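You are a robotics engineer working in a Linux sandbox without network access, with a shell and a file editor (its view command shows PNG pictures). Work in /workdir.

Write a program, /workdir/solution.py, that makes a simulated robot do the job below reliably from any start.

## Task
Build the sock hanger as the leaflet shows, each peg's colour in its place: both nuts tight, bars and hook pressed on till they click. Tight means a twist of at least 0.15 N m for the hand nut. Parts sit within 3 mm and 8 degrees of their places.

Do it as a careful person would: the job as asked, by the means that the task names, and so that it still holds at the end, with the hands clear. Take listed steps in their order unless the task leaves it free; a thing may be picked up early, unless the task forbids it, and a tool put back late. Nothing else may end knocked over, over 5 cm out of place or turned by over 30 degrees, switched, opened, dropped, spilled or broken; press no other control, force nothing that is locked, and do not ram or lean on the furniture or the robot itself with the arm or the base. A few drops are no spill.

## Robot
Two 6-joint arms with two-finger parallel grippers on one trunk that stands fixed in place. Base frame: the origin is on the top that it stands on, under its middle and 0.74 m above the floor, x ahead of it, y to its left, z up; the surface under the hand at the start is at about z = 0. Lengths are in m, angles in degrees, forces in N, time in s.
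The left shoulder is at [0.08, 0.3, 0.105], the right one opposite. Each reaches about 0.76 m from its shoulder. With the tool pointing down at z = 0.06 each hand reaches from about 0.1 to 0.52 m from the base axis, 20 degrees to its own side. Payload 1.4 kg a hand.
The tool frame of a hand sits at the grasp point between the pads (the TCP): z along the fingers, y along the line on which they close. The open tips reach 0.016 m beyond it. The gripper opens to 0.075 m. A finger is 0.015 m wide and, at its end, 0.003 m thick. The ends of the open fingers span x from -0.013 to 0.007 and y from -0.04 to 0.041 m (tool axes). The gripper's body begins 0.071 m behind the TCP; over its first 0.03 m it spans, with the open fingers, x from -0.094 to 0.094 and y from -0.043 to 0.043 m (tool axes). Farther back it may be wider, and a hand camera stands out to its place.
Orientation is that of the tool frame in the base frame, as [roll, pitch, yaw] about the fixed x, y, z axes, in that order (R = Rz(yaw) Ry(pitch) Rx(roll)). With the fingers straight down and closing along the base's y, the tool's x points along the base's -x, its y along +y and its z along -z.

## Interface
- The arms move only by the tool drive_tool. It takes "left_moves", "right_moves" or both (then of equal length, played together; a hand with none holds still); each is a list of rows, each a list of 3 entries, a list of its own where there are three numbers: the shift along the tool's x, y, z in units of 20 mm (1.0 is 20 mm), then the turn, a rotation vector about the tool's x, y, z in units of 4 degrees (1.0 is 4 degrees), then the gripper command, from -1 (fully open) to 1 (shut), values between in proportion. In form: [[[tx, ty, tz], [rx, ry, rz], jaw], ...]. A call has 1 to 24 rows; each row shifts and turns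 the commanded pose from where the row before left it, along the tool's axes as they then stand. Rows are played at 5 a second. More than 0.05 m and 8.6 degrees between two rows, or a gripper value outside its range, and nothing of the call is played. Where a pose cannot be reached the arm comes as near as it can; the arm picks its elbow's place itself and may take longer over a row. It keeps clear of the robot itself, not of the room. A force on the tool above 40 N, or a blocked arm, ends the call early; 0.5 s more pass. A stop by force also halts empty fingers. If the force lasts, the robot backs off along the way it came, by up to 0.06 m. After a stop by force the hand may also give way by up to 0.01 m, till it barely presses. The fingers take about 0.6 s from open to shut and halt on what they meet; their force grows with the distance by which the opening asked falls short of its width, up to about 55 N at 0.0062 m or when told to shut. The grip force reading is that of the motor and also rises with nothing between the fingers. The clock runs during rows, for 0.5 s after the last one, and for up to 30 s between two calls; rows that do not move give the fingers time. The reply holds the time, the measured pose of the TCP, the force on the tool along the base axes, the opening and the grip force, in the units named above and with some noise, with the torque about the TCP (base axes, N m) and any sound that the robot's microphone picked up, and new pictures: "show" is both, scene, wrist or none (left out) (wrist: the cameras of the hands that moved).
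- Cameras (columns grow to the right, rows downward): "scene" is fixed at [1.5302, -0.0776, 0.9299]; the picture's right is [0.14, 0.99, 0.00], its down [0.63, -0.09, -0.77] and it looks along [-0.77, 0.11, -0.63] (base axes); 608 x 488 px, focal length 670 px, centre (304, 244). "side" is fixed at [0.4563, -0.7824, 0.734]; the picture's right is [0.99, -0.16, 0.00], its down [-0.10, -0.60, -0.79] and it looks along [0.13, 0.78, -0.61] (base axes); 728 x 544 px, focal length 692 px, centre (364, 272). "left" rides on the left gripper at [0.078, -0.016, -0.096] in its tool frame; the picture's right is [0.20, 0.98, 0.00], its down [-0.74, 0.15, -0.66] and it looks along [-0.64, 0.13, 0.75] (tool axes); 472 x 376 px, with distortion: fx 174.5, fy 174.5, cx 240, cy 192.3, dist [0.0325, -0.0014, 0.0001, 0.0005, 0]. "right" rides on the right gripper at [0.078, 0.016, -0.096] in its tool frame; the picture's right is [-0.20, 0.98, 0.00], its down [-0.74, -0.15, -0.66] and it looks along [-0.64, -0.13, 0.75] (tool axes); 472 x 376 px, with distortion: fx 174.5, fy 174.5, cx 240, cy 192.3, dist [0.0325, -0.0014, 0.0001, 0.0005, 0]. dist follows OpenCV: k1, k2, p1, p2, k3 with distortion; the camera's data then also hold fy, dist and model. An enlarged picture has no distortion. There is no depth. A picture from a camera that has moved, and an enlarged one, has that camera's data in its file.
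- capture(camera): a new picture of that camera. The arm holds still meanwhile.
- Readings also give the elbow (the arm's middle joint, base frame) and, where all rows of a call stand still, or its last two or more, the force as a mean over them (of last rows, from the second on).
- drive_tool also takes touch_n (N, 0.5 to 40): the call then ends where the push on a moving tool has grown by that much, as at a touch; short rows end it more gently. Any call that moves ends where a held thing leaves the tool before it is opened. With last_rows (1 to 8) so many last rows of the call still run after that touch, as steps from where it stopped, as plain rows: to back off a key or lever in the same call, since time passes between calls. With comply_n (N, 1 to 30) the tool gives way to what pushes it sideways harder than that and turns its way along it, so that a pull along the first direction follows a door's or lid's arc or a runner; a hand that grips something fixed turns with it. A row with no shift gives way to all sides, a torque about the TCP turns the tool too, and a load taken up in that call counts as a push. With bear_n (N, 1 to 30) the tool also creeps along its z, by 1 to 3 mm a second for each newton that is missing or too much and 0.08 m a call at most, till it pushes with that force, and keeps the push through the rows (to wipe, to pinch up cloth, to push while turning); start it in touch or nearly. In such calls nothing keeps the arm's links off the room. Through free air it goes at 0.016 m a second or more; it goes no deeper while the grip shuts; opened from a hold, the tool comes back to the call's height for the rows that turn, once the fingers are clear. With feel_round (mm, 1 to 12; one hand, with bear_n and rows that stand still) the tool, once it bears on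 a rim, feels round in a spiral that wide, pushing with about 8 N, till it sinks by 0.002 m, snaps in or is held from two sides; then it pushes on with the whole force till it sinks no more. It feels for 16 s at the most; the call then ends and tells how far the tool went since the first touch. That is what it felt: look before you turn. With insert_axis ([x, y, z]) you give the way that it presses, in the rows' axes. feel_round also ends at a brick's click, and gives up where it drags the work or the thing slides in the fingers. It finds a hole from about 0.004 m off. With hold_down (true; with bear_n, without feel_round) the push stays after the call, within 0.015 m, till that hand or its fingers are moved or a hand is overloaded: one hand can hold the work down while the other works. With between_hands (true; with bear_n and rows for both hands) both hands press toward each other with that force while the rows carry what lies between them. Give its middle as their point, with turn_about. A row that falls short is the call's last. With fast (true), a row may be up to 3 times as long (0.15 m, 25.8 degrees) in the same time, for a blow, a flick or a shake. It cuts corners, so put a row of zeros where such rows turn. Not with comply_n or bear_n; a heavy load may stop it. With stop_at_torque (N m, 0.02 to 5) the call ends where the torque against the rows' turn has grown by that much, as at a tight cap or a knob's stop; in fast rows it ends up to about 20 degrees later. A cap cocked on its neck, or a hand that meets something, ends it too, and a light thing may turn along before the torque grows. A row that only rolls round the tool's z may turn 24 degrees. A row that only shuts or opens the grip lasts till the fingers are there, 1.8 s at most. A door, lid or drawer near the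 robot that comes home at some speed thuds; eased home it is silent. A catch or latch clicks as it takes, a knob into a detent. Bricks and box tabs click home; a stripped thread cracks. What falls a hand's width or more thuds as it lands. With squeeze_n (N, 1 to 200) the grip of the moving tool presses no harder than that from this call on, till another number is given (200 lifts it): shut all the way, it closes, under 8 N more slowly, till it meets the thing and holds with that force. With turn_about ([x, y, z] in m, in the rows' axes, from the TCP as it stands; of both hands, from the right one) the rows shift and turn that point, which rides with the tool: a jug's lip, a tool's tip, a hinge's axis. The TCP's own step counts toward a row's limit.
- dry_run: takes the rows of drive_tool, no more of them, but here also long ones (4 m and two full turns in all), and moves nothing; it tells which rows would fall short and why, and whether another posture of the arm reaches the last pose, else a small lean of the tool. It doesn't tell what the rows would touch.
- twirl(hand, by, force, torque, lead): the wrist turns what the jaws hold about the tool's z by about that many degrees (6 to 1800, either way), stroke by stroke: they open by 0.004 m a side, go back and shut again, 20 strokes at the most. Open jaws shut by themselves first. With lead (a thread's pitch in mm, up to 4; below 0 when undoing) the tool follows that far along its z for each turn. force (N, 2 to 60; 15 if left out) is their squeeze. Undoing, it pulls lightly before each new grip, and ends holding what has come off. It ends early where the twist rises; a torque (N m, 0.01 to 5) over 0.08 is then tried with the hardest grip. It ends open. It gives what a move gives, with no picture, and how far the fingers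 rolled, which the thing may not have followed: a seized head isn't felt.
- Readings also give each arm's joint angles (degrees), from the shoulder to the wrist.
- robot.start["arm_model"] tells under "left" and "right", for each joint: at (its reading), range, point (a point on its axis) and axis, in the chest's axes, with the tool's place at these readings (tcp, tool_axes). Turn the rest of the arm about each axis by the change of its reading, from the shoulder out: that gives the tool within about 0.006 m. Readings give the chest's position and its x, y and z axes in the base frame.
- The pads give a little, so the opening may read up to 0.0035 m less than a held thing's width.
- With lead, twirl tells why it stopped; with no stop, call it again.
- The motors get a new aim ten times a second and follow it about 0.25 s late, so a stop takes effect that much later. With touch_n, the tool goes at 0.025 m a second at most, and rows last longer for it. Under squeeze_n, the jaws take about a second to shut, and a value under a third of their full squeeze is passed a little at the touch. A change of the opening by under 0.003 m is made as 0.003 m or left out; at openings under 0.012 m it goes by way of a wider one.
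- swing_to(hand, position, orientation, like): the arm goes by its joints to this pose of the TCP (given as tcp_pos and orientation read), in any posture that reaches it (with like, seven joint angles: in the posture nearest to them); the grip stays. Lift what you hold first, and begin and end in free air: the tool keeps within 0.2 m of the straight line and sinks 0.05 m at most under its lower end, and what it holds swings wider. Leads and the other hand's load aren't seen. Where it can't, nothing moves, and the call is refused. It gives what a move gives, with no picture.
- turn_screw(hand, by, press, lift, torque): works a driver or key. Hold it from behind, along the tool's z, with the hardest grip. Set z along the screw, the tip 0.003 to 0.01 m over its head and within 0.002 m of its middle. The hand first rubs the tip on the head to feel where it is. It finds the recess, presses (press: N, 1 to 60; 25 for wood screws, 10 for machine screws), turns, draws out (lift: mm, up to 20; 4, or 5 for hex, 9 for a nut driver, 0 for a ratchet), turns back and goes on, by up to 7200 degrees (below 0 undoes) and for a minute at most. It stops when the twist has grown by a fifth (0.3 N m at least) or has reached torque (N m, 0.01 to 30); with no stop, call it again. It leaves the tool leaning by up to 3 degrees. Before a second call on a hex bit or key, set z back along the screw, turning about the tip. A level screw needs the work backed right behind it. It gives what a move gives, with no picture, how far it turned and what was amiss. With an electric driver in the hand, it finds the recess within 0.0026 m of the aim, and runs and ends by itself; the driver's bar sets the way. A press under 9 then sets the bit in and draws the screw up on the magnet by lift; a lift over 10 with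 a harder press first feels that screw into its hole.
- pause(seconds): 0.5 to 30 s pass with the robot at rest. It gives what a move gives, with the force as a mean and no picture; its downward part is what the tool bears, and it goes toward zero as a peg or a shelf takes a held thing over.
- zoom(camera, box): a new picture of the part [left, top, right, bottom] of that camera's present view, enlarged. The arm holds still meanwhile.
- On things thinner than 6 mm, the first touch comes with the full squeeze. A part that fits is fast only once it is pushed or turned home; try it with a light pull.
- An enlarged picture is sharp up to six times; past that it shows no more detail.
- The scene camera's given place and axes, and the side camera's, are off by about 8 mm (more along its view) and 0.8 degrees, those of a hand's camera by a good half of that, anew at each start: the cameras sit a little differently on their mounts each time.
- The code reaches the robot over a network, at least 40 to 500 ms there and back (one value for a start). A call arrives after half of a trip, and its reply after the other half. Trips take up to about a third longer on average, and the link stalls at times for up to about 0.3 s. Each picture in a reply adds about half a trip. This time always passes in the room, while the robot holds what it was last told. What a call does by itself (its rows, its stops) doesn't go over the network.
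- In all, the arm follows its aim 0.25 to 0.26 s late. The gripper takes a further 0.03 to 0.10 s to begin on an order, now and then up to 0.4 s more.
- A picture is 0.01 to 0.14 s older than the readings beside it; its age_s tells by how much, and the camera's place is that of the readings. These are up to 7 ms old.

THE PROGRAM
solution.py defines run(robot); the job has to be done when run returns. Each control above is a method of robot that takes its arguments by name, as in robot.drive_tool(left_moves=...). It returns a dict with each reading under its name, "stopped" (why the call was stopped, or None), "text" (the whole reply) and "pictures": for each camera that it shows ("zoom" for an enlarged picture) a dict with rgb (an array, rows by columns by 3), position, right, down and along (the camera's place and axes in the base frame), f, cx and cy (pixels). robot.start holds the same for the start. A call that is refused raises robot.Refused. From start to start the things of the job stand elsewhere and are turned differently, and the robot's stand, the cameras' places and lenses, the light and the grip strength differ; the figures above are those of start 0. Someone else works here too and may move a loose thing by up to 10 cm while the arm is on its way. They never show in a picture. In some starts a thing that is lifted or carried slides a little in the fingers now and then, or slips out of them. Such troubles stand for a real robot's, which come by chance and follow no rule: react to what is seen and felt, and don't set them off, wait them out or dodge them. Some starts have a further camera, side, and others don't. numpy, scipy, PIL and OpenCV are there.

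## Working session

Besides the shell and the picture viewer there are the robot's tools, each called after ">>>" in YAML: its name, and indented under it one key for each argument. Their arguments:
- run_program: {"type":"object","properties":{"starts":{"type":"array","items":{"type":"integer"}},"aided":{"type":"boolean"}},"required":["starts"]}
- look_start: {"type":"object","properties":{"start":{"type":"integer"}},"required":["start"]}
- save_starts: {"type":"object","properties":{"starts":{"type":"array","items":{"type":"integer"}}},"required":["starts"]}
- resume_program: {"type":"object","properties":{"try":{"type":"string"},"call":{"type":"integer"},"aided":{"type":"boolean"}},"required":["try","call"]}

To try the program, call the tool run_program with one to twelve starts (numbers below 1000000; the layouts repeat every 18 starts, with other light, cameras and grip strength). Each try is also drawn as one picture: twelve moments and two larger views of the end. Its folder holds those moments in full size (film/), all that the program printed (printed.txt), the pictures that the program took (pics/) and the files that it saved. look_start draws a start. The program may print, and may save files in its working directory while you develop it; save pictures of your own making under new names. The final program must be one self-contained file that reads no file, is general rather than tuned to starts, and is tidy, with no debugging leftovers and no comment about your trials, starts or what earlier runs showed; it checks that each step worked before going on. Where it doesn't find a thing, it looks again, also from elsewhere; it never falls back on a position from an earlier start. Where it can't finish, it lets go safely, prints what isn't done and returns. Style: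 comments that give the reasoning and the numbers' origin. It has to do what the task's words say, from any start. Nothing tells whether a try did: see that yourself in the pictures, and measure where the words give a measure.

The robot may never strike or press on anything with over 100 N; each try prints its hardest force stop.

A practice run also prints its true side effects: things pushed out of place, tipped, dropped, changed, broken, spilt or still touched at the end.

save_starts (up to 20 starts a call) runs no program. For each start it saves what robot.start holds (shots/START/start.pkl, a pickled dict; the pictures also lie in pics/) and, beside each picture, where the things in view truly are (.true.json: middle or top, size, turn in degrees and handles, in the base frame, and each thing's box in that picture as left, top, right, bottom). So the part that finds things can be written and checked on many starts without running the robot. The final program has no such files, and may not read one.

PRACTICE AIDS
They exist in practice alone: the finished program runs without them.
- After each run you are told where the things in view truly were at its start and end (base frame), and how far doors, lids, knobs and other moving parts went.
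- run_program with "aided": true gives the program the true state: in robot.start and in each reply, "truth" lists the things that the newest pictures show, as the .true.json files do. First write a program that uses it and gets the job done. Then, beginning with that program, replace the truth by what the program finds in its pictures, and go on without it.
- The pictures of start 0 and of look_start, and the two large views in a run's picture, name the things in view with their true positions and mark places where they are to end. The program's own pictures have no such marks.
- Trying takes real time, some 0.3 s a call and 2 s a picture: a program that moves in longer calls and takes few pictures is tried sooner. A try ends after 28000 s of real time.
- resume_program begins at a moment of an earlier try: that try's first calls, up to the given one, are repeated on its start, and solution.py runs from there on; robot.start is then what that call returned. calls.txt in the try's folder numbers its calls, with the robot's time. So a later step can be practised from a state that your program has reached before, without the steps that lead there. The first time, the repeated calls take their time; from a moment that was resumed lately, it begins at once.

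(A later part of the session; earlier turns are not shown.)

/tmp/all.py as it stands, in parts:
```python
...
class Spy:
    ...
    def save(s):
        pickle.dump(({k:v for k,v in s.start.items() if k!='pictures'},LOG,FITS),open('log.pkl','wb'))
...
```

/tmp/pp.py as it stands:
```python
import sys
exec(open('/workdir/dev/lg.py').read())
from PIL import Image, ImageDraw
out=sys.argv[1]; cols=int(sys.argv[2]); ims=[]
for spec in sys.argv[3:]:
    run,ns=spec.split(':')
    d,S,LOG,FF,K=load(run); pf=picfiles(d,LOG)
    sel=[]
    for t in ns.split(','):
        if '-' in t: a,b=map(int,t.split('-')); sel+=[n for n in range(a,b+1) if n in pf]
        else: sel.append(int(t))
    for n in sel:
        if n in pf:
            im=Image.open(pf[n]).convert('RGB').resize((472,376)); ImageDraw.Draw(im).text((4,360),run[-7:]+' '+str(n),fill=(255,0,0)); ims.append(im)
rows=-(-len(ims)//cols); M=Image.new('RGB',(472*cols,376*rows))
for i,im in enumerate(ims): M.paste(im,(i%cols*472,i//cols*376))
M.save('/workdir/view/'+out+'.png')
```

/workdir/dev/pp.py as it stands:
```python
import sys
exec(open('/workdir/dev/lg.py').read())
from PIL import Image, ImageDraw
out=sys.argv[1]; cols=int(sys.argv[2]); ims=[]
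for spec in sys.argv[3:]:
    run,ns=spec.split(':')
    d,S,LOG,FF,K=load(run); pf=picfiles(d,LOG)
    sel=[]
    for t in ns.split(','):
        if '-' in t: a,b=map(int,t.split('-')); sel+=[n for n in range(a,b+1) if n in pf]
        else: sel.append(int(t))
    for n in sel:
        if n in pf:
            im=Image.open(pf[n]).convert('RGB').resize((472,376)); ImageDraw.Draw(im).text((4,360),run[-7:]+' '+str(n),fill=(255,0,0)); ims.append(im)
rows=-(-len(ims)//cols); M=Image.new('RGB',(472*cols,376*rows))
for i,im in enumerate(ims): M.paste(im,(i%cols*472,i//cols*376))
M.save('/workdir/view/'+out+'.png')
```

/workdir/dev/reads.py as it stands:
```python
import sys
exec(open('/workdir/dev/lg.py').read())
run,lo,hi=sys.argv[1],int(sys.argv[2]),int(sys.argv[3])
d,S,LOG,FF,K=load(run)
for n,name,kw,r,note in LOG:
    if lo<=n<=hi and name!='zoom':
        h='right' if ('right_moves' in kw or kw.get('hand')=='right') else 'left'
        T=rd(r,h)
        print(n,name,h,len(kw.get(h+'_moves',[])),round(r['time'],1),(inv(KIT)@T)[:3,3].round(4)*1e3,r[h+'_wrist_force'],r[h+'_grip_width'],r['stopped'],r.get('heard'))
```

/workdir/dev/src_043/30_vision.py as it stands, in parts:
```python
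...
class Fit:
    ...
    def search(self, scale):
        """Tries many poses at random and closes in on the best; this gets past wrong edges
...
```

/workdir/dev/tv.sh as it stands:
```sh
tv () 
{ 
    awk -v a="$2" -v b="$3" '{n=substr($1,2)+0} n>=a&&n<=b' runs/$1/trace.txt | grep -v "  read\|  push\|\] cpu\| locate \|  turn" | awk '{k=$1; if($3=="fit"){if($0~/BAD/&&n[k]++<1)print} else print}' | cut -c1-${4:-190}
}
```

```bash
cd /workdir; . dev/tv.sh; grep -n "DROP\|TROUBLE\|LOST" runs/043_start9/trace.txt | cut -c1-120; n=$(grep -m1 "DROP yellow" runs/043_start9/trace.txt | tr -d '[' | cut -d' ' -f1); tv 043_start9 $n $((n+330)) 200 | grep -v "  over\|strays \[\]" | awk '/peck/{if(k++>5)next}1' | head -50
```

```text
560:[613 789s] DROP post 100 [-295.   53.  150.]
561:[613 789s] TROUBLE the post was let fall
806:[819 1114s] DROP blue 97 [-201.   84.  197.]
807:[819 1114s] TROUBLE the blue was let fall
848:[870 1193s] DROP yellow 126 [-210.   76.  221.]
849:[870 1193s] TROUBLE the yellow was let fall
1152:[1095 1467s] TROUBLE the yellow did not go in
1153:[1096 1472s] TROUBLE2 there is no place to leave the yellow
1641:[1129 1590s] LOST the yellow is not to be found
1678:[1195 1716s] DROP yellow 78 [-223.    3.  184.]
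1679:[1195 1716s] TROUBLE the yellow was let fall
1841:[1337 1946s] DROP hook 52 [-312.  -68.   84.]
1842:[1337 1946s] TROUBLE the hook was let fall
2305:[1490 2240s] TROUBLE the hook is not where it was
2552:[1573 2389s] TROUBLE the hook is not seen in the hand
2620:[1647 2502s] summary ['DROP post 100 [-295.   53.  150.]', 'DROP blue 97 [-201.   84.  197.]', 'DROP yellow 126 [-2
[870 1193s] DROP yellow 126 [-210.   76.  221.]
[870 1193s] TROUBLE the yellow was let fall
[874 1196s] tray [ 0.48 -0.05 -0.   -0.   -0.   -0.01]
[878 1196s] fit 460 0.12/84 BAD[0.1, 0.13] yellow:6.3,10.8(0.12/84) cpu0.0
[881 1211s] fit 518 0.11/92 BAD[0.12, 0.1, 0.0] yellow:5.9,3.5(0.11/92) cpu0.0
[881 1211s] plan yellow 40.4 397 [('left', [-214.0, 90.0, 16.0], (18, 27), 78), ('left', [-340.0, 20.0, 17.0], (21, 88), 118), ('left', [-340.0, 20.0, 17.0], (4, -43), 121), ('left', [81.0, 82.0, 113.
[887 1229s]   grip [-0.6   0.72  0.9 ]
[898 1246s] yellow [-2.74 -0.6  -0.61 -0.41  0.74 -1.84] spine [0.66 0.36 0.3  0.62 0.09 0.08]
[900 1246s] tray [ 0.28 -0.04 -0.   -0.   -0.   -0.  ]
[904 1246s] fit 588 0.24/38 BAD[0.33, 0.19] yellow:5.4,9.3(0.24/38) cpu0.0
[907 1260s] plan yellow 9.9 83 [('left', [-339.0, 21.0, 15.0], (3, -71), 119), ('left', [81.0, 82.0, 114.0], (92, -1), 80)]
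[913 1274s]   grip [-0.24  0.43  1.49]
[926 1294s]   peck 7 seen [ 3.07 -0.42  2.67] [-5.24  1.2   0.13] base [-0.14  0.3   0.54 -4.72  0.01  0.07]
[935 1302s]   peck 11 seen [0.95 2.9  2.23] [-3.55  1.49 -0.01] base [-0.22  0.33  0.05 -2.8   0.02 -0.  ]
[945 1312s]   peck 15 seen [ 1.76 -1.08  2.33] [-1.37  2.26 -0.31] base [-0.03  0.17 -0.17 -0.55  0.02 -0.02]
[955 1323s]   peck 15 seen [1.41 1.85 2.19] [-1.35  2.33 -0.18] base [-0.27  0.11 -0.36 -0.19 -0.   -0.02]
[965 1333s]   peck 15 seen [-0.31  1.41  2.3 ] [-1.62  1.91 -0.22] base [-0.34  0.04 -0.29 -0.52  0.01 -0.01]
[975 1344s]   peck 15 seen [ 1.12 -1.1   2.26] [-1.62  1.79  0.05] base [-0.23  0.06 -0.29 -0.62 -0.   -0.01]
[1095 1467s] TROUBLE the yellow did not go in
[1096 1472s] TROUBLE2 there is no place to leave the yellow
[1097 1476s] STOPPED drive_tool stopped in row 6 (left hand): the force on the tool changed by as much as was asked; the commanded pose now lies on the row's line, as far along as the tool got
[1100 1480s] EXTRA {'heard': 'thud'}
[1102 1480s] tray [ 0.33  0.14 -0.   -0.   -0.   -0.04]
[1106 1480s] fit 723 0.09/32 BAD[0.15, 0.05] yellow:5.5,1.4(0.09/32) cpu0.0
[1109 1494s] fit 758 0.17/6 BAD[0.33, 0.0, 0.0] yellow:1.6,0.3(0.17/6) cpu0.0
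[1111 1494s] fit 840 0.00/113 BAD[0.0, 0.0, 0.0, 0.0, 0.0] yellow:3.4,1.2(0.00/113) cpu0.0
[1116 1519s] fit 898 0.08/132 BAD[0.0, 0.06, 0.0, 0.09, 0.11, 0.0] yellow:3.1,2.4(0.08/132) cpu0.0
[1122 1551s] fit 987 0.45/33 BAD[0.67, 0.33, 0.0, 0.33, 0.33, 0.0, 0.0, 0.0, 0.8] yellow:7.1,0.7(0.45/33) cpu0.1
[1124 1551s] fit 1074 0.14/14 BAD[0.0, 0.0, 0.0, 0.0, 0.0, 0.0, 0.0, 0.0, 0.0, 0.14, 0.14] yellow:0.7,0.3(0.14/14) cpu0.0
[1129 1590s] fit 1132 0.09/11 BAD[0.0, 0.0, 0.0, 0.0, 0.0, 0.0, 0.0, 0.0, 0.0, 0.2, 0.0, 0.0] yellow:0.3,0.1(0.09/11) cpu0.0
[1129 1590s] LOST the yellow is not to be found
[1129 1590s] plan yellow 2.7 188 [('right', [-272.0, -92.0, 76.0], (41, 89), 73), ('right', [83.0, -82.0, 108.0], (41, 90), 55)]
[1135 1620s]   grip [-0.61 -0.17 -1.34]
[1137 1624s]   lift 0.018 [-0.42  0.58 14.39] [ 0.07  0.53 -0.17] [-1.   0.2 -1.5]
[1138 1626s]   lift 0.036 [-1.19  1.16 36.67] [-0.19  0.07 -0.06] [ 0.5  0.3 -1.4]
[1150 1643s]   down [-1.03 -1.95 10.    0.01  0.12 -0.  ] [ 3.6 -0.5  2.6]
[1154 1646s] yellow [-0.07 -0.16 -0.44 -0.21  0.2  -1.34] spine [ 0.43 -1.24  1.13  7.1  -0.13  0.14]
[1154 1646s] plan yellow 2.5 229 [('right', [-228.0, -46.0, 76.0], (38, 89), 59), ('right', [-80.0, -85.0, 98.0], (44, 88), 80)]
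[1163 1662s]   grip [ 0.17 -0.14 -1.31]
[1165 1667s]   lift 0.018 [-0.51  0.14 18.21] [-0.11 -0.12  0.04] [ 0.1 -0.3 -1.7]
[1166 1668s]   lift 0.036 [-0.33  0.57 34.57] [-0.01 -0.06  0.05] [-1.3 -2.2 -1.3]
[1178 1686s]   down [-0.5   0.13  4.8   0.1   0.01 -0.02] [-0.3 -0.8  0.7]
[1182 1689s] yellow [-0.73 -0.2  -0.42 -0.18  0.67 -2.05] spine [0.24 0.32 0.09 0.68 0.02 0.11]
[1182 1689s] plan yellow 5.5 258 [('left', [-228.0, 0.0, 76.0], (41, -1), 104), ('left', [-79.0, 82.0, 106.0], (41, -2), 56)]
[1189 1705s]   grip [ 0.79 -0.35 -0.38]
[1191 1709s]   lift 0.018 [ 0.77  0.36 21.78] [-0.05 -0.58  0.05] [-0.5 -0.9 -3.7]
[1192 1711s]   lift 0.036 [ 0.59  0.81 36.97] [-0.04 -0.12 -0.07] [-2.2  1.1 -3.5]
[1195 1716s] DROP yellow 78 [-223.    3.  184.]
[1195 1716s] TROUBLE the yellow was let fall
[1199 1719s] tray [ 0.52 -0.22  0.   -0.    0.   -0.01]
```

```bash
cd /workdir; python3 dev/pp.py m64 4 043_start9:917-926,953-955,1098-1104 >/dev/null; python3 -c "
from PIL import Image
im=Image.open('view/m64.png'); print(im.size); im.resize((im.width*3//4,im.height*3//4)).save('view/m64.png')"
```

```text
(1888, 1504)
```

View /workdir/view/m64.png

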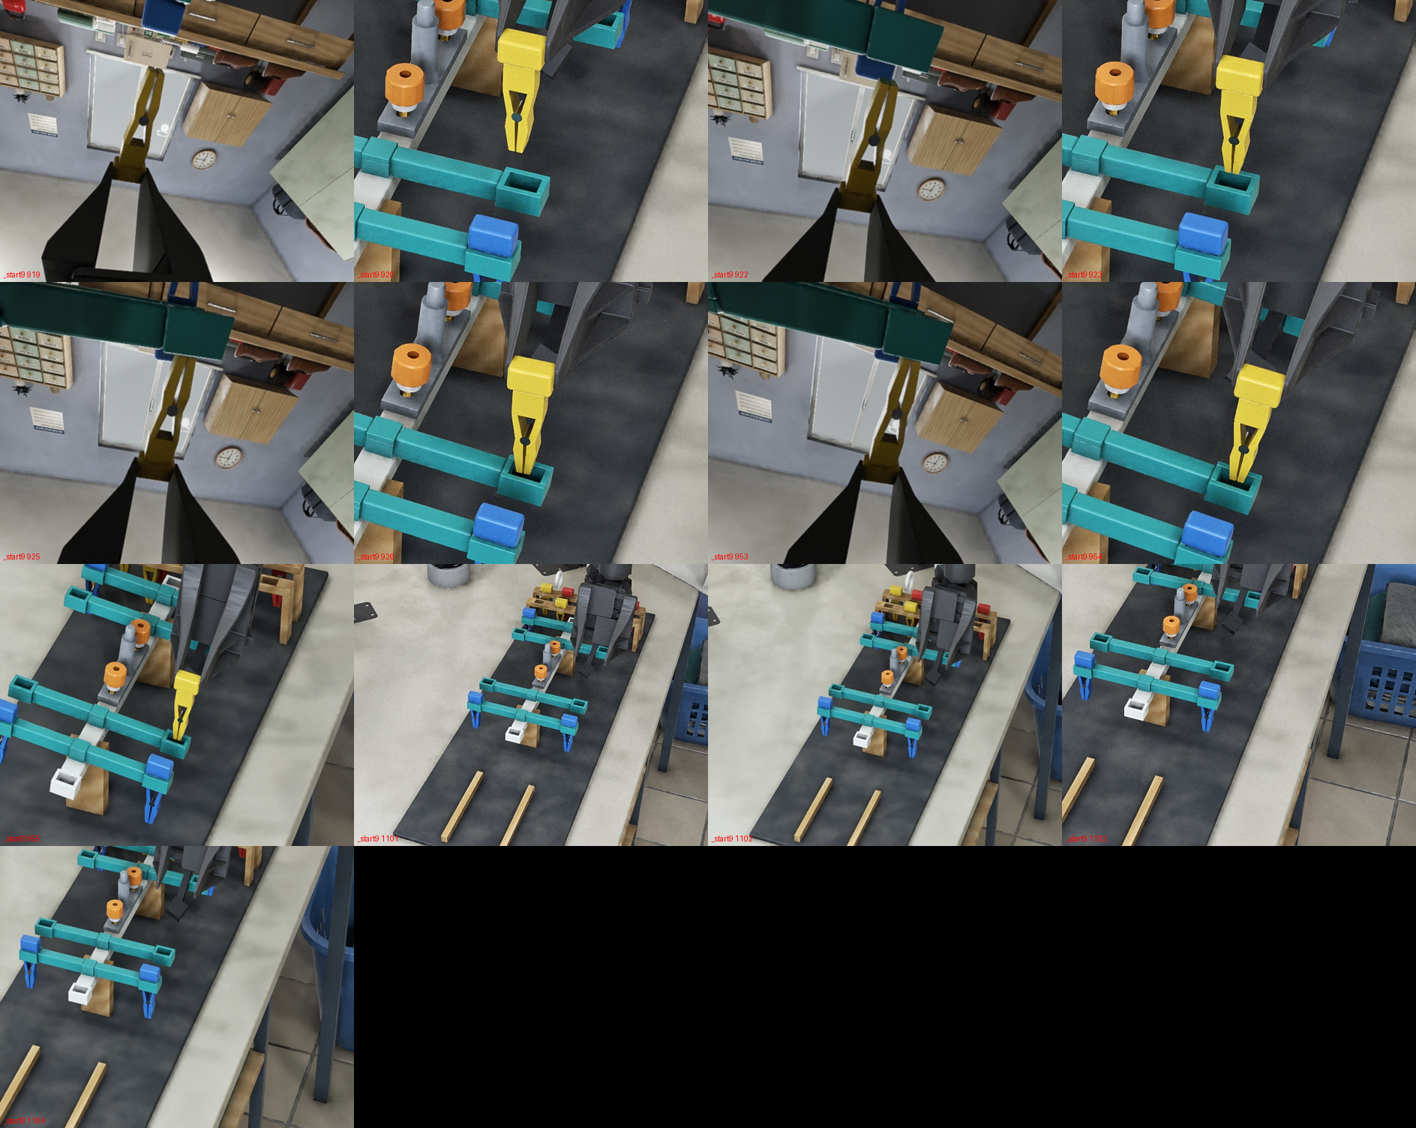

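```bash
cd /workdir; python3 dev/reads.py 043_start9 921 960 | cut -c1-120; python3 dev/reads.py 043_start9 1094 1101 | cut -c1-130; . dev/tv.sh; tv 043_start9 915 960 200 | grep over
```

```text
921 swing_to left 0 1291.0 [ 63.4  76.5 184.1] [-2.0, 1.2, 1.5] 0.023 None None
924 swing_to left 0 1294.0 [ 64.4  76.  171.6] [3.9, -0.5, 1.1] 0.023 None None
927 swing_to left 0 1297.0 [ 62.2  80.3 173.3] [-2.3, 0.3, -1.5] 0.023 None None
931 swing_to left 0 1300.8 [ 60.8  86.7 171.3] [-0.6, -0.4, 2.2] 0.023 None None
932 swing_to left 0 1302.1 [ 62.3  84.2 166.6] [-0.8, 0.6, 2.3] 0.023 None None
936 swing_to left 0 1306.0 [ 62.1  83.2 170.1] [-0.3, 0.6, -3.9] 0.023 None None
940 swing_to left 0 1310.0 [ 60.4  86.5 168.3] [-1.4, -0.5, 3.3] 0.023 None None
941 swing_to left 0 1311.3 [ 61.   86.6 166.7] [3.7, -1.5, 1.2] 0.023 None None
942 swing_to left 0 1312.5 [ 61.8  82.9 165.8] [-0.4, 2.1, 3.0] 0.023 None None
946 swing_to left 0 1316.5 [ 59.9  89.2 169.6] [2.5, -2.0, -2.7] 0.023 None None
950 swing_to left 0 1320.3 [ 60.7  86.5 166.4] [1.4, 0.2, 3.1] 0.023 None None
951 swing_to left 0 1321.5 [ 61.2  85.7 165.7] [0.1, 1.3, 2.5] 0.023 None None
952 swing_to left 0 1322.8 [ 61.8  85.6 165.3] [0.0, 1.2, 4.2] 0.023 None None
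956 swing_to left 0 1326.8 [ 59.3  89.5 169.3] [-1.0, 0.1, -3.2] 0.023 None None
960 swing_to left 0 1330.6 [ 60.2  85.9 166.9] [-0.1, 1.3, 4.4] 0.023 None None
1096 drive_tool left 4 1471.5 [ 56.1  85.2 183.4] [1.6, -0.6, -1.1] 0.023 None None
1097 drive_tool left 12 1476.1 [ 56.6  84.6 165.6] [0.7, -0.2, 0.0] 0.023 stopped in row 6 (left hand): the force on the tool chan
1098 swing_to left 0 1477.3 [ 56.1  85.9 166.6] [0.7, 0.0, -1.8] 0.023 None None
1099 drive_tool left 1 1478.8 [ 56.2  85.5 166.3] [0.5, -0.8, -1.4] 0.047 None None
1100 drive_tool left 3 1480.4 [ 44.2  86.3 190.1] [-0.2, -0.4, 0.5] 0.047 None thud
[923 1291s]   over [-0.38  0.2   7.6 ] aside [0. 0.] roll 0.4 crook 81
[930 1297s]   over [-2.25 -0.73  1.53] aside [-1.8   0.25] roll -3.8 crook 82
[939 1306s]   over [-0.75  0.99  2.5 ] aside [-2.28 -1.2 ] roll -6.5 crook 82
[949 1316s]   over [-2.76  0.63  3.  ] aside [-2.98 -0.77] roll -6.9 crook 81
[959 1327s]   over [-3.82  0.18  4.8 ] aside [-3.28 -1.17] roll -6.5 crook 81
```

```bash
cd /workdir; cat > dev/drops.py <<'E'
import sys,re,glob
for d in sys.argv[2:]:
    L=[l.rstrip() for l in open(f'runs/{d}/trace.txt') if '] fit ' not in l]; on=False; out=[]
    for l in L:
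        n=l.split()[0][1:] if l.startswith('[') else ''; t=l.split('] ',1)[-1]
        if t.startswith('DROP') or 'slipped' in t:
            on=bool(re.search(sys.argv[1],t)); 
            if on: out.append(f'\n{d[4:]} {n} '+re.sub(r'\s+',' ',t)); final=False
        elif on and t.startswith('plan'):
            m=re.findall(r"\('(\w)\w+', \[(.*?)\], \((.*?)\), (\d+)\)",t)
            if final and len(m)==2 and float(t.split()[2])<13 and placed: on=False; continue
            f=lambda k:m[k][1].replace('.0','').replace(' ','')+'@'+m[k][2].replace(' ','')
            out.append(f'\n    {n} {t.split()[2]} {m[0][0]} {f(0)}>{f(1)} '); final=float(m[1][1].split(',')[2])>88; placed=False
        elif on and t.startswith('  peck'): out.append('.')
        elif on and t.startswith('  down'): placed=True
        elif on and re.match('TROUBLE|LOST|GAVE',t) and 'let fall' not in t: out.append(' !'+t[7:60]); placed=False
        elif on and t.startswith('checkpoint'): on=False
    print(''.join(out),end='')
E
python3 dev/drops.py 'blue|yellow|red' 043_start{0,1,3,5,8,9,13}
```

```text
start0 864 DROP blue 125 [-252. 90. 220.]
    875 33.0 l -228,92,76@36,93>-340,100,72@36,63 
    903 8.2 l -339,100,65@24,-28>-228,92,80@24,3 .
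    938 33.0 l -228,92,76@36,93>-340,100,72@36,63 
    966 8.1 l -338,100,67@27,-31>-228,92,80@27,3 .
    1000 33.0 l -228,92,76@36,93>-340,100,72@36,63 
    1028 8.1 l -338,99,67@27,-32>-228,92,80@27,3 .
    1062 33.0 l -228,92,76@36,93>-340,100,72@36,63 
    1090 8.1 l -341,100,67@27,-31>-228,92,80@27,3 .
    1124 34.1 l -227,92,76@12,91>-340,-20,72@12,91 
    1153 8.0 l -340,-19,72@27,2>-228,92,80@27,3 .
    1187 34.1 l -227,92,76@12,91>-340,-20,72@12,91 
    1216 8.0 l -341,-18,72@27,3>-228,92,80@27,3 .
    1250 34.1 l -227,92,76@12,90>-340,-20,72@12,90  !e blue did not get to its place
    1280 2.0 r -338,-20,65@53,94>134,-81,105@54,93 . !ither arm can take the blue to its place
    1318 2.4 r -228,-92,76@35,93>-136,-85,106@35,93 
start0 1333 DROP blue 117 [-187. -93. 198.]
    1344 2.4 r -228,-92,76@38,93>-136,-82,106@38,93 . !ither arm can take the blue to its place
    1380 4.8 r -272,-0,76@53,93>-135,82,115@54,93 .
start0 1482 DROP yellow 77 [-263. -96. 189.]
    1494 2.7 r -272,-92,76@44,93>81,-80,105@46,94 .
start0 1617 DROP red 54 [-272. 92. 142.]
    1630 4.1 r -272,92,76@59,94>-171,0,91@61,94 .
start1 975 DROP blue 70 [-227. -91. 143.]
    986 3.0 r -228,-92,76@56,89>134,-82,105@56,89 ..
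start1 1055 TROUBLE the blue slipped from the fingers
    1067 5.3 l -228,92,76@47,89>-136,83,107@47,90 
start1 1079 DROP blue 118 [-176. 86. 208.]
    1090 14.5 l -215,177,8@18,-69>-272,0,80@78,-1 .
    1125 4.6 l -272,0,76@47,89>-136,83,107@47,90 .
start1 1189 DROP yellow 66 [-273. -91. 144.]
    1200 2.8 r -272,-92,76@50,89>79,-82,105@51,89 .
start1 1264 DROP yellow 77 [-223. 2. 180.]
    1275 5.5 l -228,0,76@41,-1>-81,81,106@41,-1 .
start1 1343 DROP red 82 [-267. 82. 177.]
    1354 3.6 l -272,92,76@38,89>-171,-1,92@39,89 ..
start3 627 DROP blue 54 [-272. -1. 140.]
    638 10.5 l -272,0,76@77,-1>135,82,107@77,0 ..
start3 688 DROP blue 120 [-185. -78. 192.]
    699 2.8 r -228,-92,76@44,89>137,-82,106@44,90 .
start3 851 DROP yellow 50 [-230. 2. 137.]
    863 2.7 r -228,0,76@41,89>-80,-81,106@41,89 .
start5 740 DROP blue 95 [-215. 33. 201.] !ither arm can take the blue to its place
    751 2.9 r -228,-92,76@50,89>134,-82,106@50,88 
start5 763 DROP blue 70 [-229. -92. 144.]
    774 2.9 r -228,-92,76@53,89>134,-82,107@53,88 ..
start5 845 DROP blue 114 [-201. 86. 195.]
    856 3.4 l -228,92,76@41,89>-136,83,105@41,87 .
start5 896 DROP yellow 110 [-240. 62. 201.]
    907 17.4 l -349,85,19@0,-160>-340,20,22@7,-66 
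    934 9.3 l -341,19,21@36,-72>-228,46,80@50,89 .
    966 10.8 l -228,46,76@77,-1>80,81,106@77,-1 ..
start5 1040 DROP yellow 121 [-195. -58. 203.]
    1052 2.6 r -228,-46,76@41,90>-82,-82,106@41,89 .
start8 730 DROP blue 81 [-215. -94. 190.]
    742 11.7 l -289,-87,97@15,4>-340,20,17@15,-56 
    768 8.3 l -340,20,14@21,-55>135,-82,107@69,0 .
start8 841 DROP blue 77 [-224. 87. 185.]
    852 3.8 l -228,92,76@41,89>-136,82,106@41,88 .
start8 1015 DROP red 77 [-272. -46. 143.]
    1028 3.2 r -272,-46,76@56,89>170,0,92@57,89 .
start9 819 DROP blue 97 [-201. 84. 197.]
    830 3.8 l -228,92,76@41,89>-134,82,107@41,87 .
start9 870 DROP yellow 126 [-210. 76. 221.]
    881 40.4 l -214,90,16@18,27>-340,20,17@21,88 
    907 9.9 l -339,21,15@3,-71>81,82,114@92,-1 .................. ! the yellow did not go in !2 there is no place to leave the yellow !e yellow is not to be found
    1129 2.7 r -272,-92,76@41,89>83,-82,108@41,90 .
start9 1195 DROP yellow 78 [-223. 3. 184.]
    1206 5.5 l -228,0,76@44,-1>-78,82,106@44,-2 .
start13 712 DROP blue 122 [-147. -69. 195.]
    723 6.4 l -175,-166,9@12,116>136,-81,107@85,-1 .
start13 876 DROP yellow 51 [-229. -45. 139.]
    888 2.5 r -228,-46,76@41,89>-81,-81,107@41,88 .
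```

```bash
cd /workdir; python3 dev/drops.py 'hook' 043_start{0,1,5,8,9}; python3 dev/drops.py 'bar|nut|post' 043_start{1,3,5,8,9,10,17}
```

```text
start0 1713 DROP hook 86 [-265. -82. 147.]
    1724 5.0 l -309,-86,8@51,17>0,-1,139@51,15 .
start1 1430 DROP hook 90 [-284. -66. 134.]
    1441 17.3 l -318,-62,22@22,-26>-1,-1,139@95,69 . ! the hook is not where it was !ither arm can take the hook to its place ! hook neither arm can take the hook to its place
start5 1212 DROP hook 98 [-290. -59. 143.] !ither arm can take the hook to its place ! hook neither arm can take the hook to its place
start8 1131 DROP hook 47 [-311. -69. 76.]
    1142 26.2 l -321,-95,22@39,31>-340,-60,21@46,90 
    1168 32.8 l -340,-60,21@9,-102>-340,60,21@51,89  ! the hook is not where it was left
    1196 32.2 l -338,71,23@6,-77>-340,-100,21@54,53  ! the hook is not where it was left
    1225 15.4 l -339,-115,22@3,152>-340,60,21@7,-65 
    1252 26.0 l -341,58,20@33,88>20,-60,21@27,27 
    1278 19.1 l 18,-59,21@30,29>-340,60,21@23,87 
    1304 25.0 l -340,58,21@55,83>-340,100,8@43,-21 
    1335 14.8 l -333,96,21@6,105>-340,20,21@2,-10 
    1361 26.8 l -340,19,20@36,89>20,-60,21@30,28 
    1387 17.8 l 19,-60,21@27,29>-340,60,21@20,87 
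    1413 24.9 l -341,58,21@55,83>-340,100,8@43,-21 
    1439 2.6 l -341,100,8@47,79>0,-1,139@47,20  ! the hook is not where it was
    1453 15.6 l -326,91,21@6,77>-340,-20,21@2,-7  !e hook did not get to its place ! hook the hook did not get to its place
start9 1337 DROP hook 52 [-312. -68. 84.]
    1348 76.0 l -322,-92,22@30,39>-340,100,24@30,-81 
    1381 16.5 l -341,101,22@7,64>-340,-20,21@4,-18 
    1407 17.1 l -339,-21,19@4,-175>-340,100,21@5,-140 
    1433 17.3 l -339,100,21@4,4>-340,-20,21@8,-51 
    1460 10.6 l -339,-20,20@51,94>-340,100,8@44,-31 
    1487 2.6 l -339,101,8@50,78>1,0,140@50,20  ! the hook is not where it was
    1501 14.5 l -331,94,22@6,115>-340,20,21@2,-30 
    1528 12.4 l -340,17,21@54,92>-340,60,8@42,-31 
    1554 9.2 l -323,47,18@51,65>-340,-60,8@39,-61  ! the hook is not seen in the hand
    1581 2.6 l -339,59,8@47,78>1,0,140@47,20 .
start1 70 DROP nut 75 [-15. 84. 128.]
    81 41.7 l -15,106,18@48,16>-60,-100,21@48,-44 
    109 13.3 r -62,-99,17@6,57>-140,-100,21@6,52 
    136 11.0 r -140,-100,18@42,149>0,-100,8@48,79 
start1 184 DROP bar 88 [225. 2. 159.]
    197 9.1 r 231,4,20@56,100>-134,-0,92@55,90 
    197 9.1 r 231,4,20@56,100>-134,-0,92@55,90 .
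start1 235 TROUBLE the bar slipped from the fingers
    249 5.6 r 273,-2,20@50,89>-80,0,91@50,89 .....
start1 337 DROP bar 70 [355. 5. 118.]
    352 28.7 r 378,-3,6@57,80>135,0,91@59,90 
    352 28.7 r 378,-3,6@57,80>135,0,91@59,90  ! the jaws did not close on the bar
    382 14.9 r 391,-4,5@56,69>135,0,91@59,90 
    382 14.9 r 391,-4,5@56,69>135,0,91@59,90 .
start3 70 DROP nut 45 [-23. 103. 104.]
    83 76.8 l -3,111,30@36,18>-140,-100,32@36,78  ! the nut is not seen in the hand !2 there is no place to leave the nut
    117 10.0 l -152,-64,19@0,-157>-180,-100,21@0,20 
    145 6.5 r -181,-101,18@36,173>0,-100,8@55,109 
start3 192 DROP bar 62 [227. 6. 118.]
    205 2.0 r 225,1,20@53,90>-134,1,92@53,90 .
start3 238 DROP bar 74 [248. 12. 107.]
    251 3.1 r 270,3,20@56,95>-79,-0,91@56,90 .
start3 284 DROP bar 63 [290. 9. 105.]
    297 3.6 r 308,-0,20@50,89>81,-0,91@50,90 .....
start3 493 DROP post 94 [-316. 96. 131.]
    504 1.9 l -326,86,8@50,71>1,0,89@50,-21 ..
start3 581 DROP nut 48 [ 35. 118. 93.]
    592 2.8 l 31,101,8@50,-10>-37,-0,105@50,20 ..
start5 118 DROP bar 45 [245. 13. 111.]
    131 3.6 r 266,4,20@50,89>-80,-0,91@51,90 ....
start5 187 DROP bar 67 [297. 11. 113.]
    200 11.8 r 313,3,20@56,90>80,0,91@56,90 
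    200 11.8 r 313,3,20@56,90>80,0,91@56,90 .
start8 124 DROP bar 90 [210. 23. 105.]
    137 3.3 r 271,4,20@56,97>-80,0,91@57,90 .
start9 613 DROP post 100 [-295. 53. 150.]
    624 1.8 l -320,61,8@50,55>1,-0,89@50,-30 .
start10 150 DROP bar 79 [264. 15. 126.] !ither arm can take the bar to its place ! loose neither arm can take the bar to its place
start17 142 DROP bar 26 [312. 1. 35.]
    155 3.8 r 312,0,20@50,86>81,0,91@50,90 .
start17 187 DROP bar 93 [304. 15. 132.]
    200 85.4 r 288,16,33@48,110>81,-250,16@48,15 
    236 37.6 r 80,-246,15@15,2>-158,-231,25@63,52 
    267 41.6 r -139,-216,14@30,-46>22,-246,32@61,11 
    303 50.2 r 28,-241,14@13,-23>23,-246,22@66,25 
    336 17.4 r 17,-247,33@25,-175>83,-251,31@15,-52  ! the jaws did not close on the bar
    360 40.8 r 29,-242,14@24,-43>220,-100,31@65,74 
    394 59.5 r 216,-90,22@48,11>25,-246,38@63,21 
    427 37.3 r 33,-255,15@12,-127>220,-100,31@64,112 
    456 48.6 r 216,-86,22@48,9>86,-251,39@62,18 
    488 74.9 r 89,-259,13@21,-132>220,-100,31@66,113 
    519 58.0 r 220,-86,22@48,-1>21,-306,78@38,8  ! the bar is not where it was left
    562 43.6 r 19,-313,15@21,-126>220,-100,29@65,116 
    591 56.0 r 218,-88,22@48,4>85,-251,85@31,33  ! the bar is not where it was left !e bar did not get to its place ! loose the bar did not get to its place
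```

```bash
cd /workdir; grep -h "locate\|roll \[" runs/043_start10/trace.txt | tail -3; grep -h "locate\|roll \[\|\] bar \[" runs/043_start17/trace.txt | tail -52 | awk '/locate/{l=$0;next} /roll/{print l; print; next} {print}' | cut -c1-110 | head -40; grep "locate hook" runs/043_start5/trace.txt | tail -1;  grep "locate hook" runs/043_start1/trace.txt | tail -3; grep "locate blue" runs/043_start5/trace.txt | sed -n 5,7p; cat dev/right.py; sed -n 1,79p src/50_things.py
```

```text
[158 183s] locate bar 0.86 [312.82   4.33  26.45   6.69 -89.82   6.69]
[163 195s] locate bar 0.99 [312.64   4.29  26.45   6.67 -89.82   6.68]
[165 195s] roll [16.98 -2.23 13.44 -9.05]

[200 255s] roll [15.42 -6.94 21.79 -2.22]
[224 288s] bar [-4.01  0.56  1.3  -0.12  4.59  0.71] spine [1.12 0.42 0.1  0.42 0.16 0.01]
[234 299s] locate bar 1.13 [  79.61 -246.29   15.2   139.46 -110.7     3.28]
[236 299s] roll [12.76  3.14  6.88 -3.87]
[255 334s] bar [-6.9   0.86 10.57  6.96 11.31  0.63] spine [0.88 0.41 0.37 0.04 0.15 0.02]
[265 347s] locate bar 1.17 [-138.13 -215.64    0.95    0.01   -0.01 -136.63]
[267 347s] roll [ 17.43 -10.88  22.67  -5.97]
[292 387s] bar [-7.58  0.8   5.27 -7.21 18.89  3.57] spine [0.97 0.67 0.48 0.39 0.14 0.04]
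[301 397s] locate bar 1.26 [  29.11 -240.59    0.92   -0.01   -0.01   42.48]
[303 397s] roll [17.81 -5.43 23.06 -7.49]
[325 434s] bar [-7.28  2.96 -9.19 -4.48 -3.7   9.05] spine [0.95 0.7  0.55 0.13 0.09 0.01]
[334 441s] locate bar 1.16 [  16.82 -247.16   32.67  -30.55  108.85   36.56]
[336 441s] roll [12.19 -4.98  9.37  1.42]
[358 478s] locate bar 1.18 [  30.28 -241.5     0.93   -0.02   -0.01   39.68]
[360 478s] roll [17.3  -5.49 22.14 -9.58]
[383 521s] bar [  9.86   0.61   8.87  -1.63 -13.49  -3.47] spine [1.16 0.75 0.58 0.11 0.08 0.  ]
[392 530s] locate bar 1.14 [218.49 -96.69  18.15 -89.74  69.89  69.88]
[394 530s] roll [-3.52 15.76 -3.21  9.25]
[415 558s] bar [-5.11  1.38 16.17  9.91 -3.63 -4.58] spine [ 1.4   0.58  0.72  0.36  0.2  -0.04]
[425 576s] locate bar 1.27 [  33.46 -254.88    0.91   -0.01   -0.03  -22.49]
[427 576s] roll [14.31 -5.63 18.87 -7.18]
[445 613s] bar [-7.67 -2.28 12.34  0.58 12.36 -2.46] spine [ 1.26  0.75  0.75  0.13  0.17 -0.04]
[454 621s] locate bar 1.24 [217.59 -85.96   8.87  -0.05  -0.01  99.8 ]
[456 621s] roll [ 9.82 -5.8  15.81 -5.02]
[476 651s] bar [10.58  1.71  8.6   4.25  7.1   3.32] spine [ 1.38  0.62  0.98  0.42  0.27 -0.07]
[486 667s] locate bar 1.18 [  90.4  -257.77    0.92   -0.01   -0.05  -31.29]
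[488 667s] roll [11.56 -6.42 16.22 -6.14]
[508 705s] bar [-3.8  -1.09 10.98 -1.45 -9.06 -1.84] spine [ 1.15  0.72  1.08  0.36  0.17 -0.07]
[517 714s] locate bar 1.32 [220.62 -85.68   8.84   0.03  -0.06 -89.24]
[519 714s] roll [11.    4.91 17.05 -3.01]
[548 751s] bar [0. 0. 0. 0. 0. 0.] spine [ 1.45  0.65  1.15  0.47  0.3  -0.09]
[560 772s] locate bar 1.3 [  18.15 -313.3     0.93   -0.     -0.07  -26.68]
[562 772s] roll [13.09 -3.94 18.31 -5.58]
[580 822s] bar [-6.72 -1.6   8.71  1.48  9.3  -0.71] spine [ 1.5   0.67  1.12  0.5   0.28 -0.08]
[589 830s] locate bar 1.32 [218.87 -88.22   8.85   0.03  -0.07 -84.88]
[591 830s] roll [10.09  4.25 16.1   4.11]
[620 867s] bar [0. 0. 0. 0. 0. 0.] spine [ 1.53  0.69  1.3   0.5   0.34 -0.11]
[632 891s] locate bar 1.27 [ 108.88 -271.94    0.99   -0.04   -0.06   28.58]
[634 891s] roll [ 18.39  -6.08  22.3  -10.42]
[1223 1583s] locate hook 1.11 [-311.74  -53.01   19.01  -87.3    11.99  -22.17]
[1474 2177s] locate hook 1.14 [ -1.48  -0.14 134.67  -0.47   0.07   0.05]
[1487 2188s] locate hook 1.19 [ 39.62  65.39  21.92 -97.29  -7.29   8.72]
[1490 2196s] locate hook 1.09 [ 39.17  64.54  20.72 -98.06  -7.43   9.2 ]
[748 1047s] locate blue 0.62 [-256.28  -25.72   15.07   44.49   81.79  -44.45]
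[751 1056s] locate blue 0.89 [-258.59  -25.7    13.9    92.09  -48.11   89.93]
[771 1087s] locate blue 1.24 [-228.  -92.   76.    0.    0.    0.]
"""right.py NAME N [seed]: plans for parts fallen at random (no physics)"""
exec(open('/workdir/dev/replay.py').read())
import sys
name,N=sys.argv[1],int(sys.argv[2]); rng=np.random.default_rng(int(sys.argv[3]) if len(sys.argv)>3 else 0)
CP={'bar':'staged','post':'bars','nut':'post','blue':'nut2','yellow':'blue','red':'yellow','hook':'back'}[name]
def ends_for(c):
    if name=='bar': return stations(c.spine,places(-135,0,0),TENON_HEIGHT,[3])
    if name=='post': return stations(c.spine, places(0, 0, 0), STUD_HEIGHT, [1])
    if name=='nut': return stations(c.spine, places(STUD, 0, PLATE, ANY_TURN), STUD_HEIGHT - PLATE, [10])
    if name=='hook': return stations(c.spine, places(0, 0, COLUMN_TOP, [0]), POST_TOP - COLUMN_TOP, [5])
    x,y=EYES[COLOURS.index(name)][rng.integers(4 if name!='red' else 2)]; base,goals=c.spine,places(x,0,0)
    if y: base=min(c.bars,key=lambda b:abs(b.T[0,3]-x*MM)); goals=places(0,y*np.sign(base.T[0,0]),BEAM)
    return stations(base,goals,PEG_LENGTH,(4,11,18,25))
R={'bar':[1,4,5],'post':[2,3,4],'nut':[1,2,2,2],'hook':[2,3]}.get(name,[4,5,4,5,2,3])
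X={'bar':(-150,260),'post':(-330,30),'nut':(-60,60),'hook':(-340,30)}.get(name,(-210,180))
def lay(rot,x,y): return pose(rot,(x,y,MAT_TOP*MM-SHAPES[name].lowest(rot[2])))
for k in range(N):
    c=replay('041_start%d'%rng.choice([4,6,7,12,15,16]),CP); p=min(c.named(name,c.tray),key=lambda t:t.T[0,3]) if name=='bar' else c.named(name,c.tray)[0]; ends=ends_for(c)
    for _ in range(1000):
        r=rng.choice(R); yaw=rng.uniform(0,360); T=lay(rot_z(yaw*DEG)@RESTS[r],rng.uniform(*X)*MM,rng.uniform(-.11,.11))
        if min(t.shape.gap(apply(inv(t.world())@c.tray.T@T@shift(),SKINS[name])+0*UP).min() for t in c.things if t not in (p,c.tray))>1*MM and c.tray.shape.gap(apply(shift(z=.004)@T,SKINS[name])).min()>1*MM: break
    p.T=T; out=f'{name} rest{r} at {T[:2,3]*1e3} yaw {yaw:.0f}:'; t0=time.process_time()
    for leg in range(7):
        try: arm,start,hold,end=c.way([p],ends)
        except Trouble as t: out+=' FAIL'; break
        p.T,p.parent=end.goal.copy(),end.base; out+=f' {arm.side[0]}{LINES[-1].split()[4]}>{lean_of(p.world())/DEG:.0f}'
        if end in ends: out+=' OK'; break
        if end.cost>=6 and lean_of(p.T)>.1:
            up=p.T[2,:3]; i=np.argmax(RESTS[:,2]@up); ax=np.cross(RESTS[i][2],up)
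            p.T=lay(p.T[:3,:3]@rot_exp(unit(ax)*math.asin(np.linalg.norm(ax))),*p.T[:2,3]); out+=f'~{lean_of(p.T)/DEG:.0f}'
    print(out,'cpu%.0f'%(time.process_time()-t0),flush=True)


# ---------------------------------------------------------------- the things and the hand

# All sizes are in mm, measured on enlarged pictures. In the frames of the tray (the mat with
# its wooden holders) and of the spine, x runs along the spine, from the racks to the rails.
SPINE_TOP, MAT_TOP, RACK_TOP, RAIL_TOP = 88, 8, 76, 20
TENONS, STUD, SPINE_EYE, BAR_EYE, BEAM = (80, 135), 38, 170.1, 81.8, 14
TENON_HEIGHT, STUD_HEIGHT, PLATE, COLUMN_TOP, POST_TOP = 10, 24, 7, 46, 59
PEG_LENGTH, PEG_HEAD, NUT_HEIGHT = 58, 15, 22
RACK_ROWS, RACK_PITCH = (-228, -272), 46
COLOURS = ('blue', 'yellow', 'red')  # the pegs go by these names


def eye(x, y, z, wall, paint):
    return [box(x, (y[0], y[0] + wall), z, paint, 0.7), box(x, (y[1] - wall, y[1]), z, paint, 0.7),
            box((x[0], x[0] + wall), y, z, paint, 0.7), box((x[1] - wall, x[1]), y, z, paint, 0.7)]


def hole(x, z, radius):
    return rod((x, 0, z - 0.1), (x, 0, z + 0.02), radius, 'hole', lines='outline')


def tray_shape():
    solids = [box(about(0, 740), about(0, 255), (-3, MAT_TOP), 'mat', 3.5),
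              box((-600, 470), (-450, 190), (-5, 0), 'table', lines='none')]
    for side in (-1, 1):
        block = about(side * 107.5, 16.2)
        solids += [box(block, about(0, 40.2), (MAT_TOP, SPINE_TOP - BEAM), 'wood', 0.5),
                   box(block, (10.35, 20.1), (71, 84), 'wood', 0.5), box(block, (-20.1, -10.35), (71, 84), 'wood', 0.5),
                   box((211.7, 358), about(side * 45, 10.6), (MAT_TOP, RAIL_TOP), 'wood', 0.5)]
        solids += [box(about(x, 20), (side * 118, side * 109.8), (MAT_TOP, 74), 'wood', 0.5) for x in RACK_ROWS]
    return Shape(solids + [box(about(x, 20.2), about(0, 236), (68, RACK_TOP), 'wood', 0.5) for x in RACK_ROWS])


def spine_shape():
    solids = [box(about(0, 323), about(0, 20.6), (-BEAM, 0), 'white', 1.9)]
    for side in (-1, 1):
        solids += eye(about(side * SPINE_EYE, 19.4), about(0, 25.4), (-BEAM, 0), 3.7, 'white')
        x = side * STUD
        solids += [rod((x, 0, 0), (x, 0, 22.2), 2.9, 'brass'), rod((x, 0, 22.2), (x, 0, STUD_HEIGHT), 2.9, 'brass', 2)]
        for x in side * np.array(TENONS):
            solids += [box(about(x, 8), about(0, 8), (-1, 8), 'white', lines='outline'),
                       taper(about(x, 8), about(0, 8), 8, about(x, 6.3), about(0, 6.3), TENON_HEIGHT, 'white')]
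    return Shape(solids)


def bar_shape():
    solids = [box(about(0, 12.9), about(0, 140), (0, BEAM), 'teal', 1.6),
              box(about(0, 17), about(0, 16.3), (0, BEAM), 'teal', 0.7)]
    for side in (-1, 1):
        solids += eye(about(0, 19.7), about(side * BAR_EYE, 25.7), (0, BEAM), 4, 'teal')
    return Shape(solids)


def peg_shape(paint):
    widths = [(17.3, 0), (17.3, 16.7), (11.4, 34.8), (13.15, 42.2), (7.65, PEG_LENGTH)]
    return Shape([box(about(0, 13.7), about(0, 23.6), (0, PEG_HEAD), paint, 1.8)] +
                 [taper(about(0, 10.3), about(0, w0), -z0, about(0, 10.3), about(0, w1), -z1, paint)
                  for (w0, z0), (w1, z1) in zip(widths, widths[1:])])


def nut_shape():
    return Shape([rod((0, 0, 0), (0, 0, 7), 7.1, 'steel'), rod((0, 0, 7), (0, 0, 21), 11, 'orange', sides=24),
                  rod((0, 0, 21), (0, 0, NUT_HEIGHT), 11, 'orange', 10.2, sides=24), hole(0, NUT_HEIGHT, 3)])


def post_shape():
    return Shape([box(about(0, 100), about(0, 22.2), (0, PLATE), 'grey', 0.5),
                  rod((0, 0, PLATE), (0, 0, COLUMN_TOP), 7.5, 'grey'), rod((0, 0, COLUMN_TOP), (0, 0, 57.5), 5, 'grey'),
                  rod((0, 0, 57.5), (0, 0, POST_TOP), 5, 'grey', 4.1), hole(-STUD, PLATE, 3.4), hole(STUD, PLATE, 3.4)])


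def hook_shape():
    bend = [(19.2 * math.cos(a), 0, 58.4 + 19.2 * math.sin(a)) for a in np.linspace(239.5, -21, 11) * DEG]
    wire = [(0, 0, 20.5), (0, 0, 33.2)] + bend
    return Shape([rod((0, 0, 0), (0, 0, 20.5), 11, 'white')] +
                 [rod(a, b, 4, 'white', sides=12, lines='outline') for a, b in zip(wire, wire[1:])])
```

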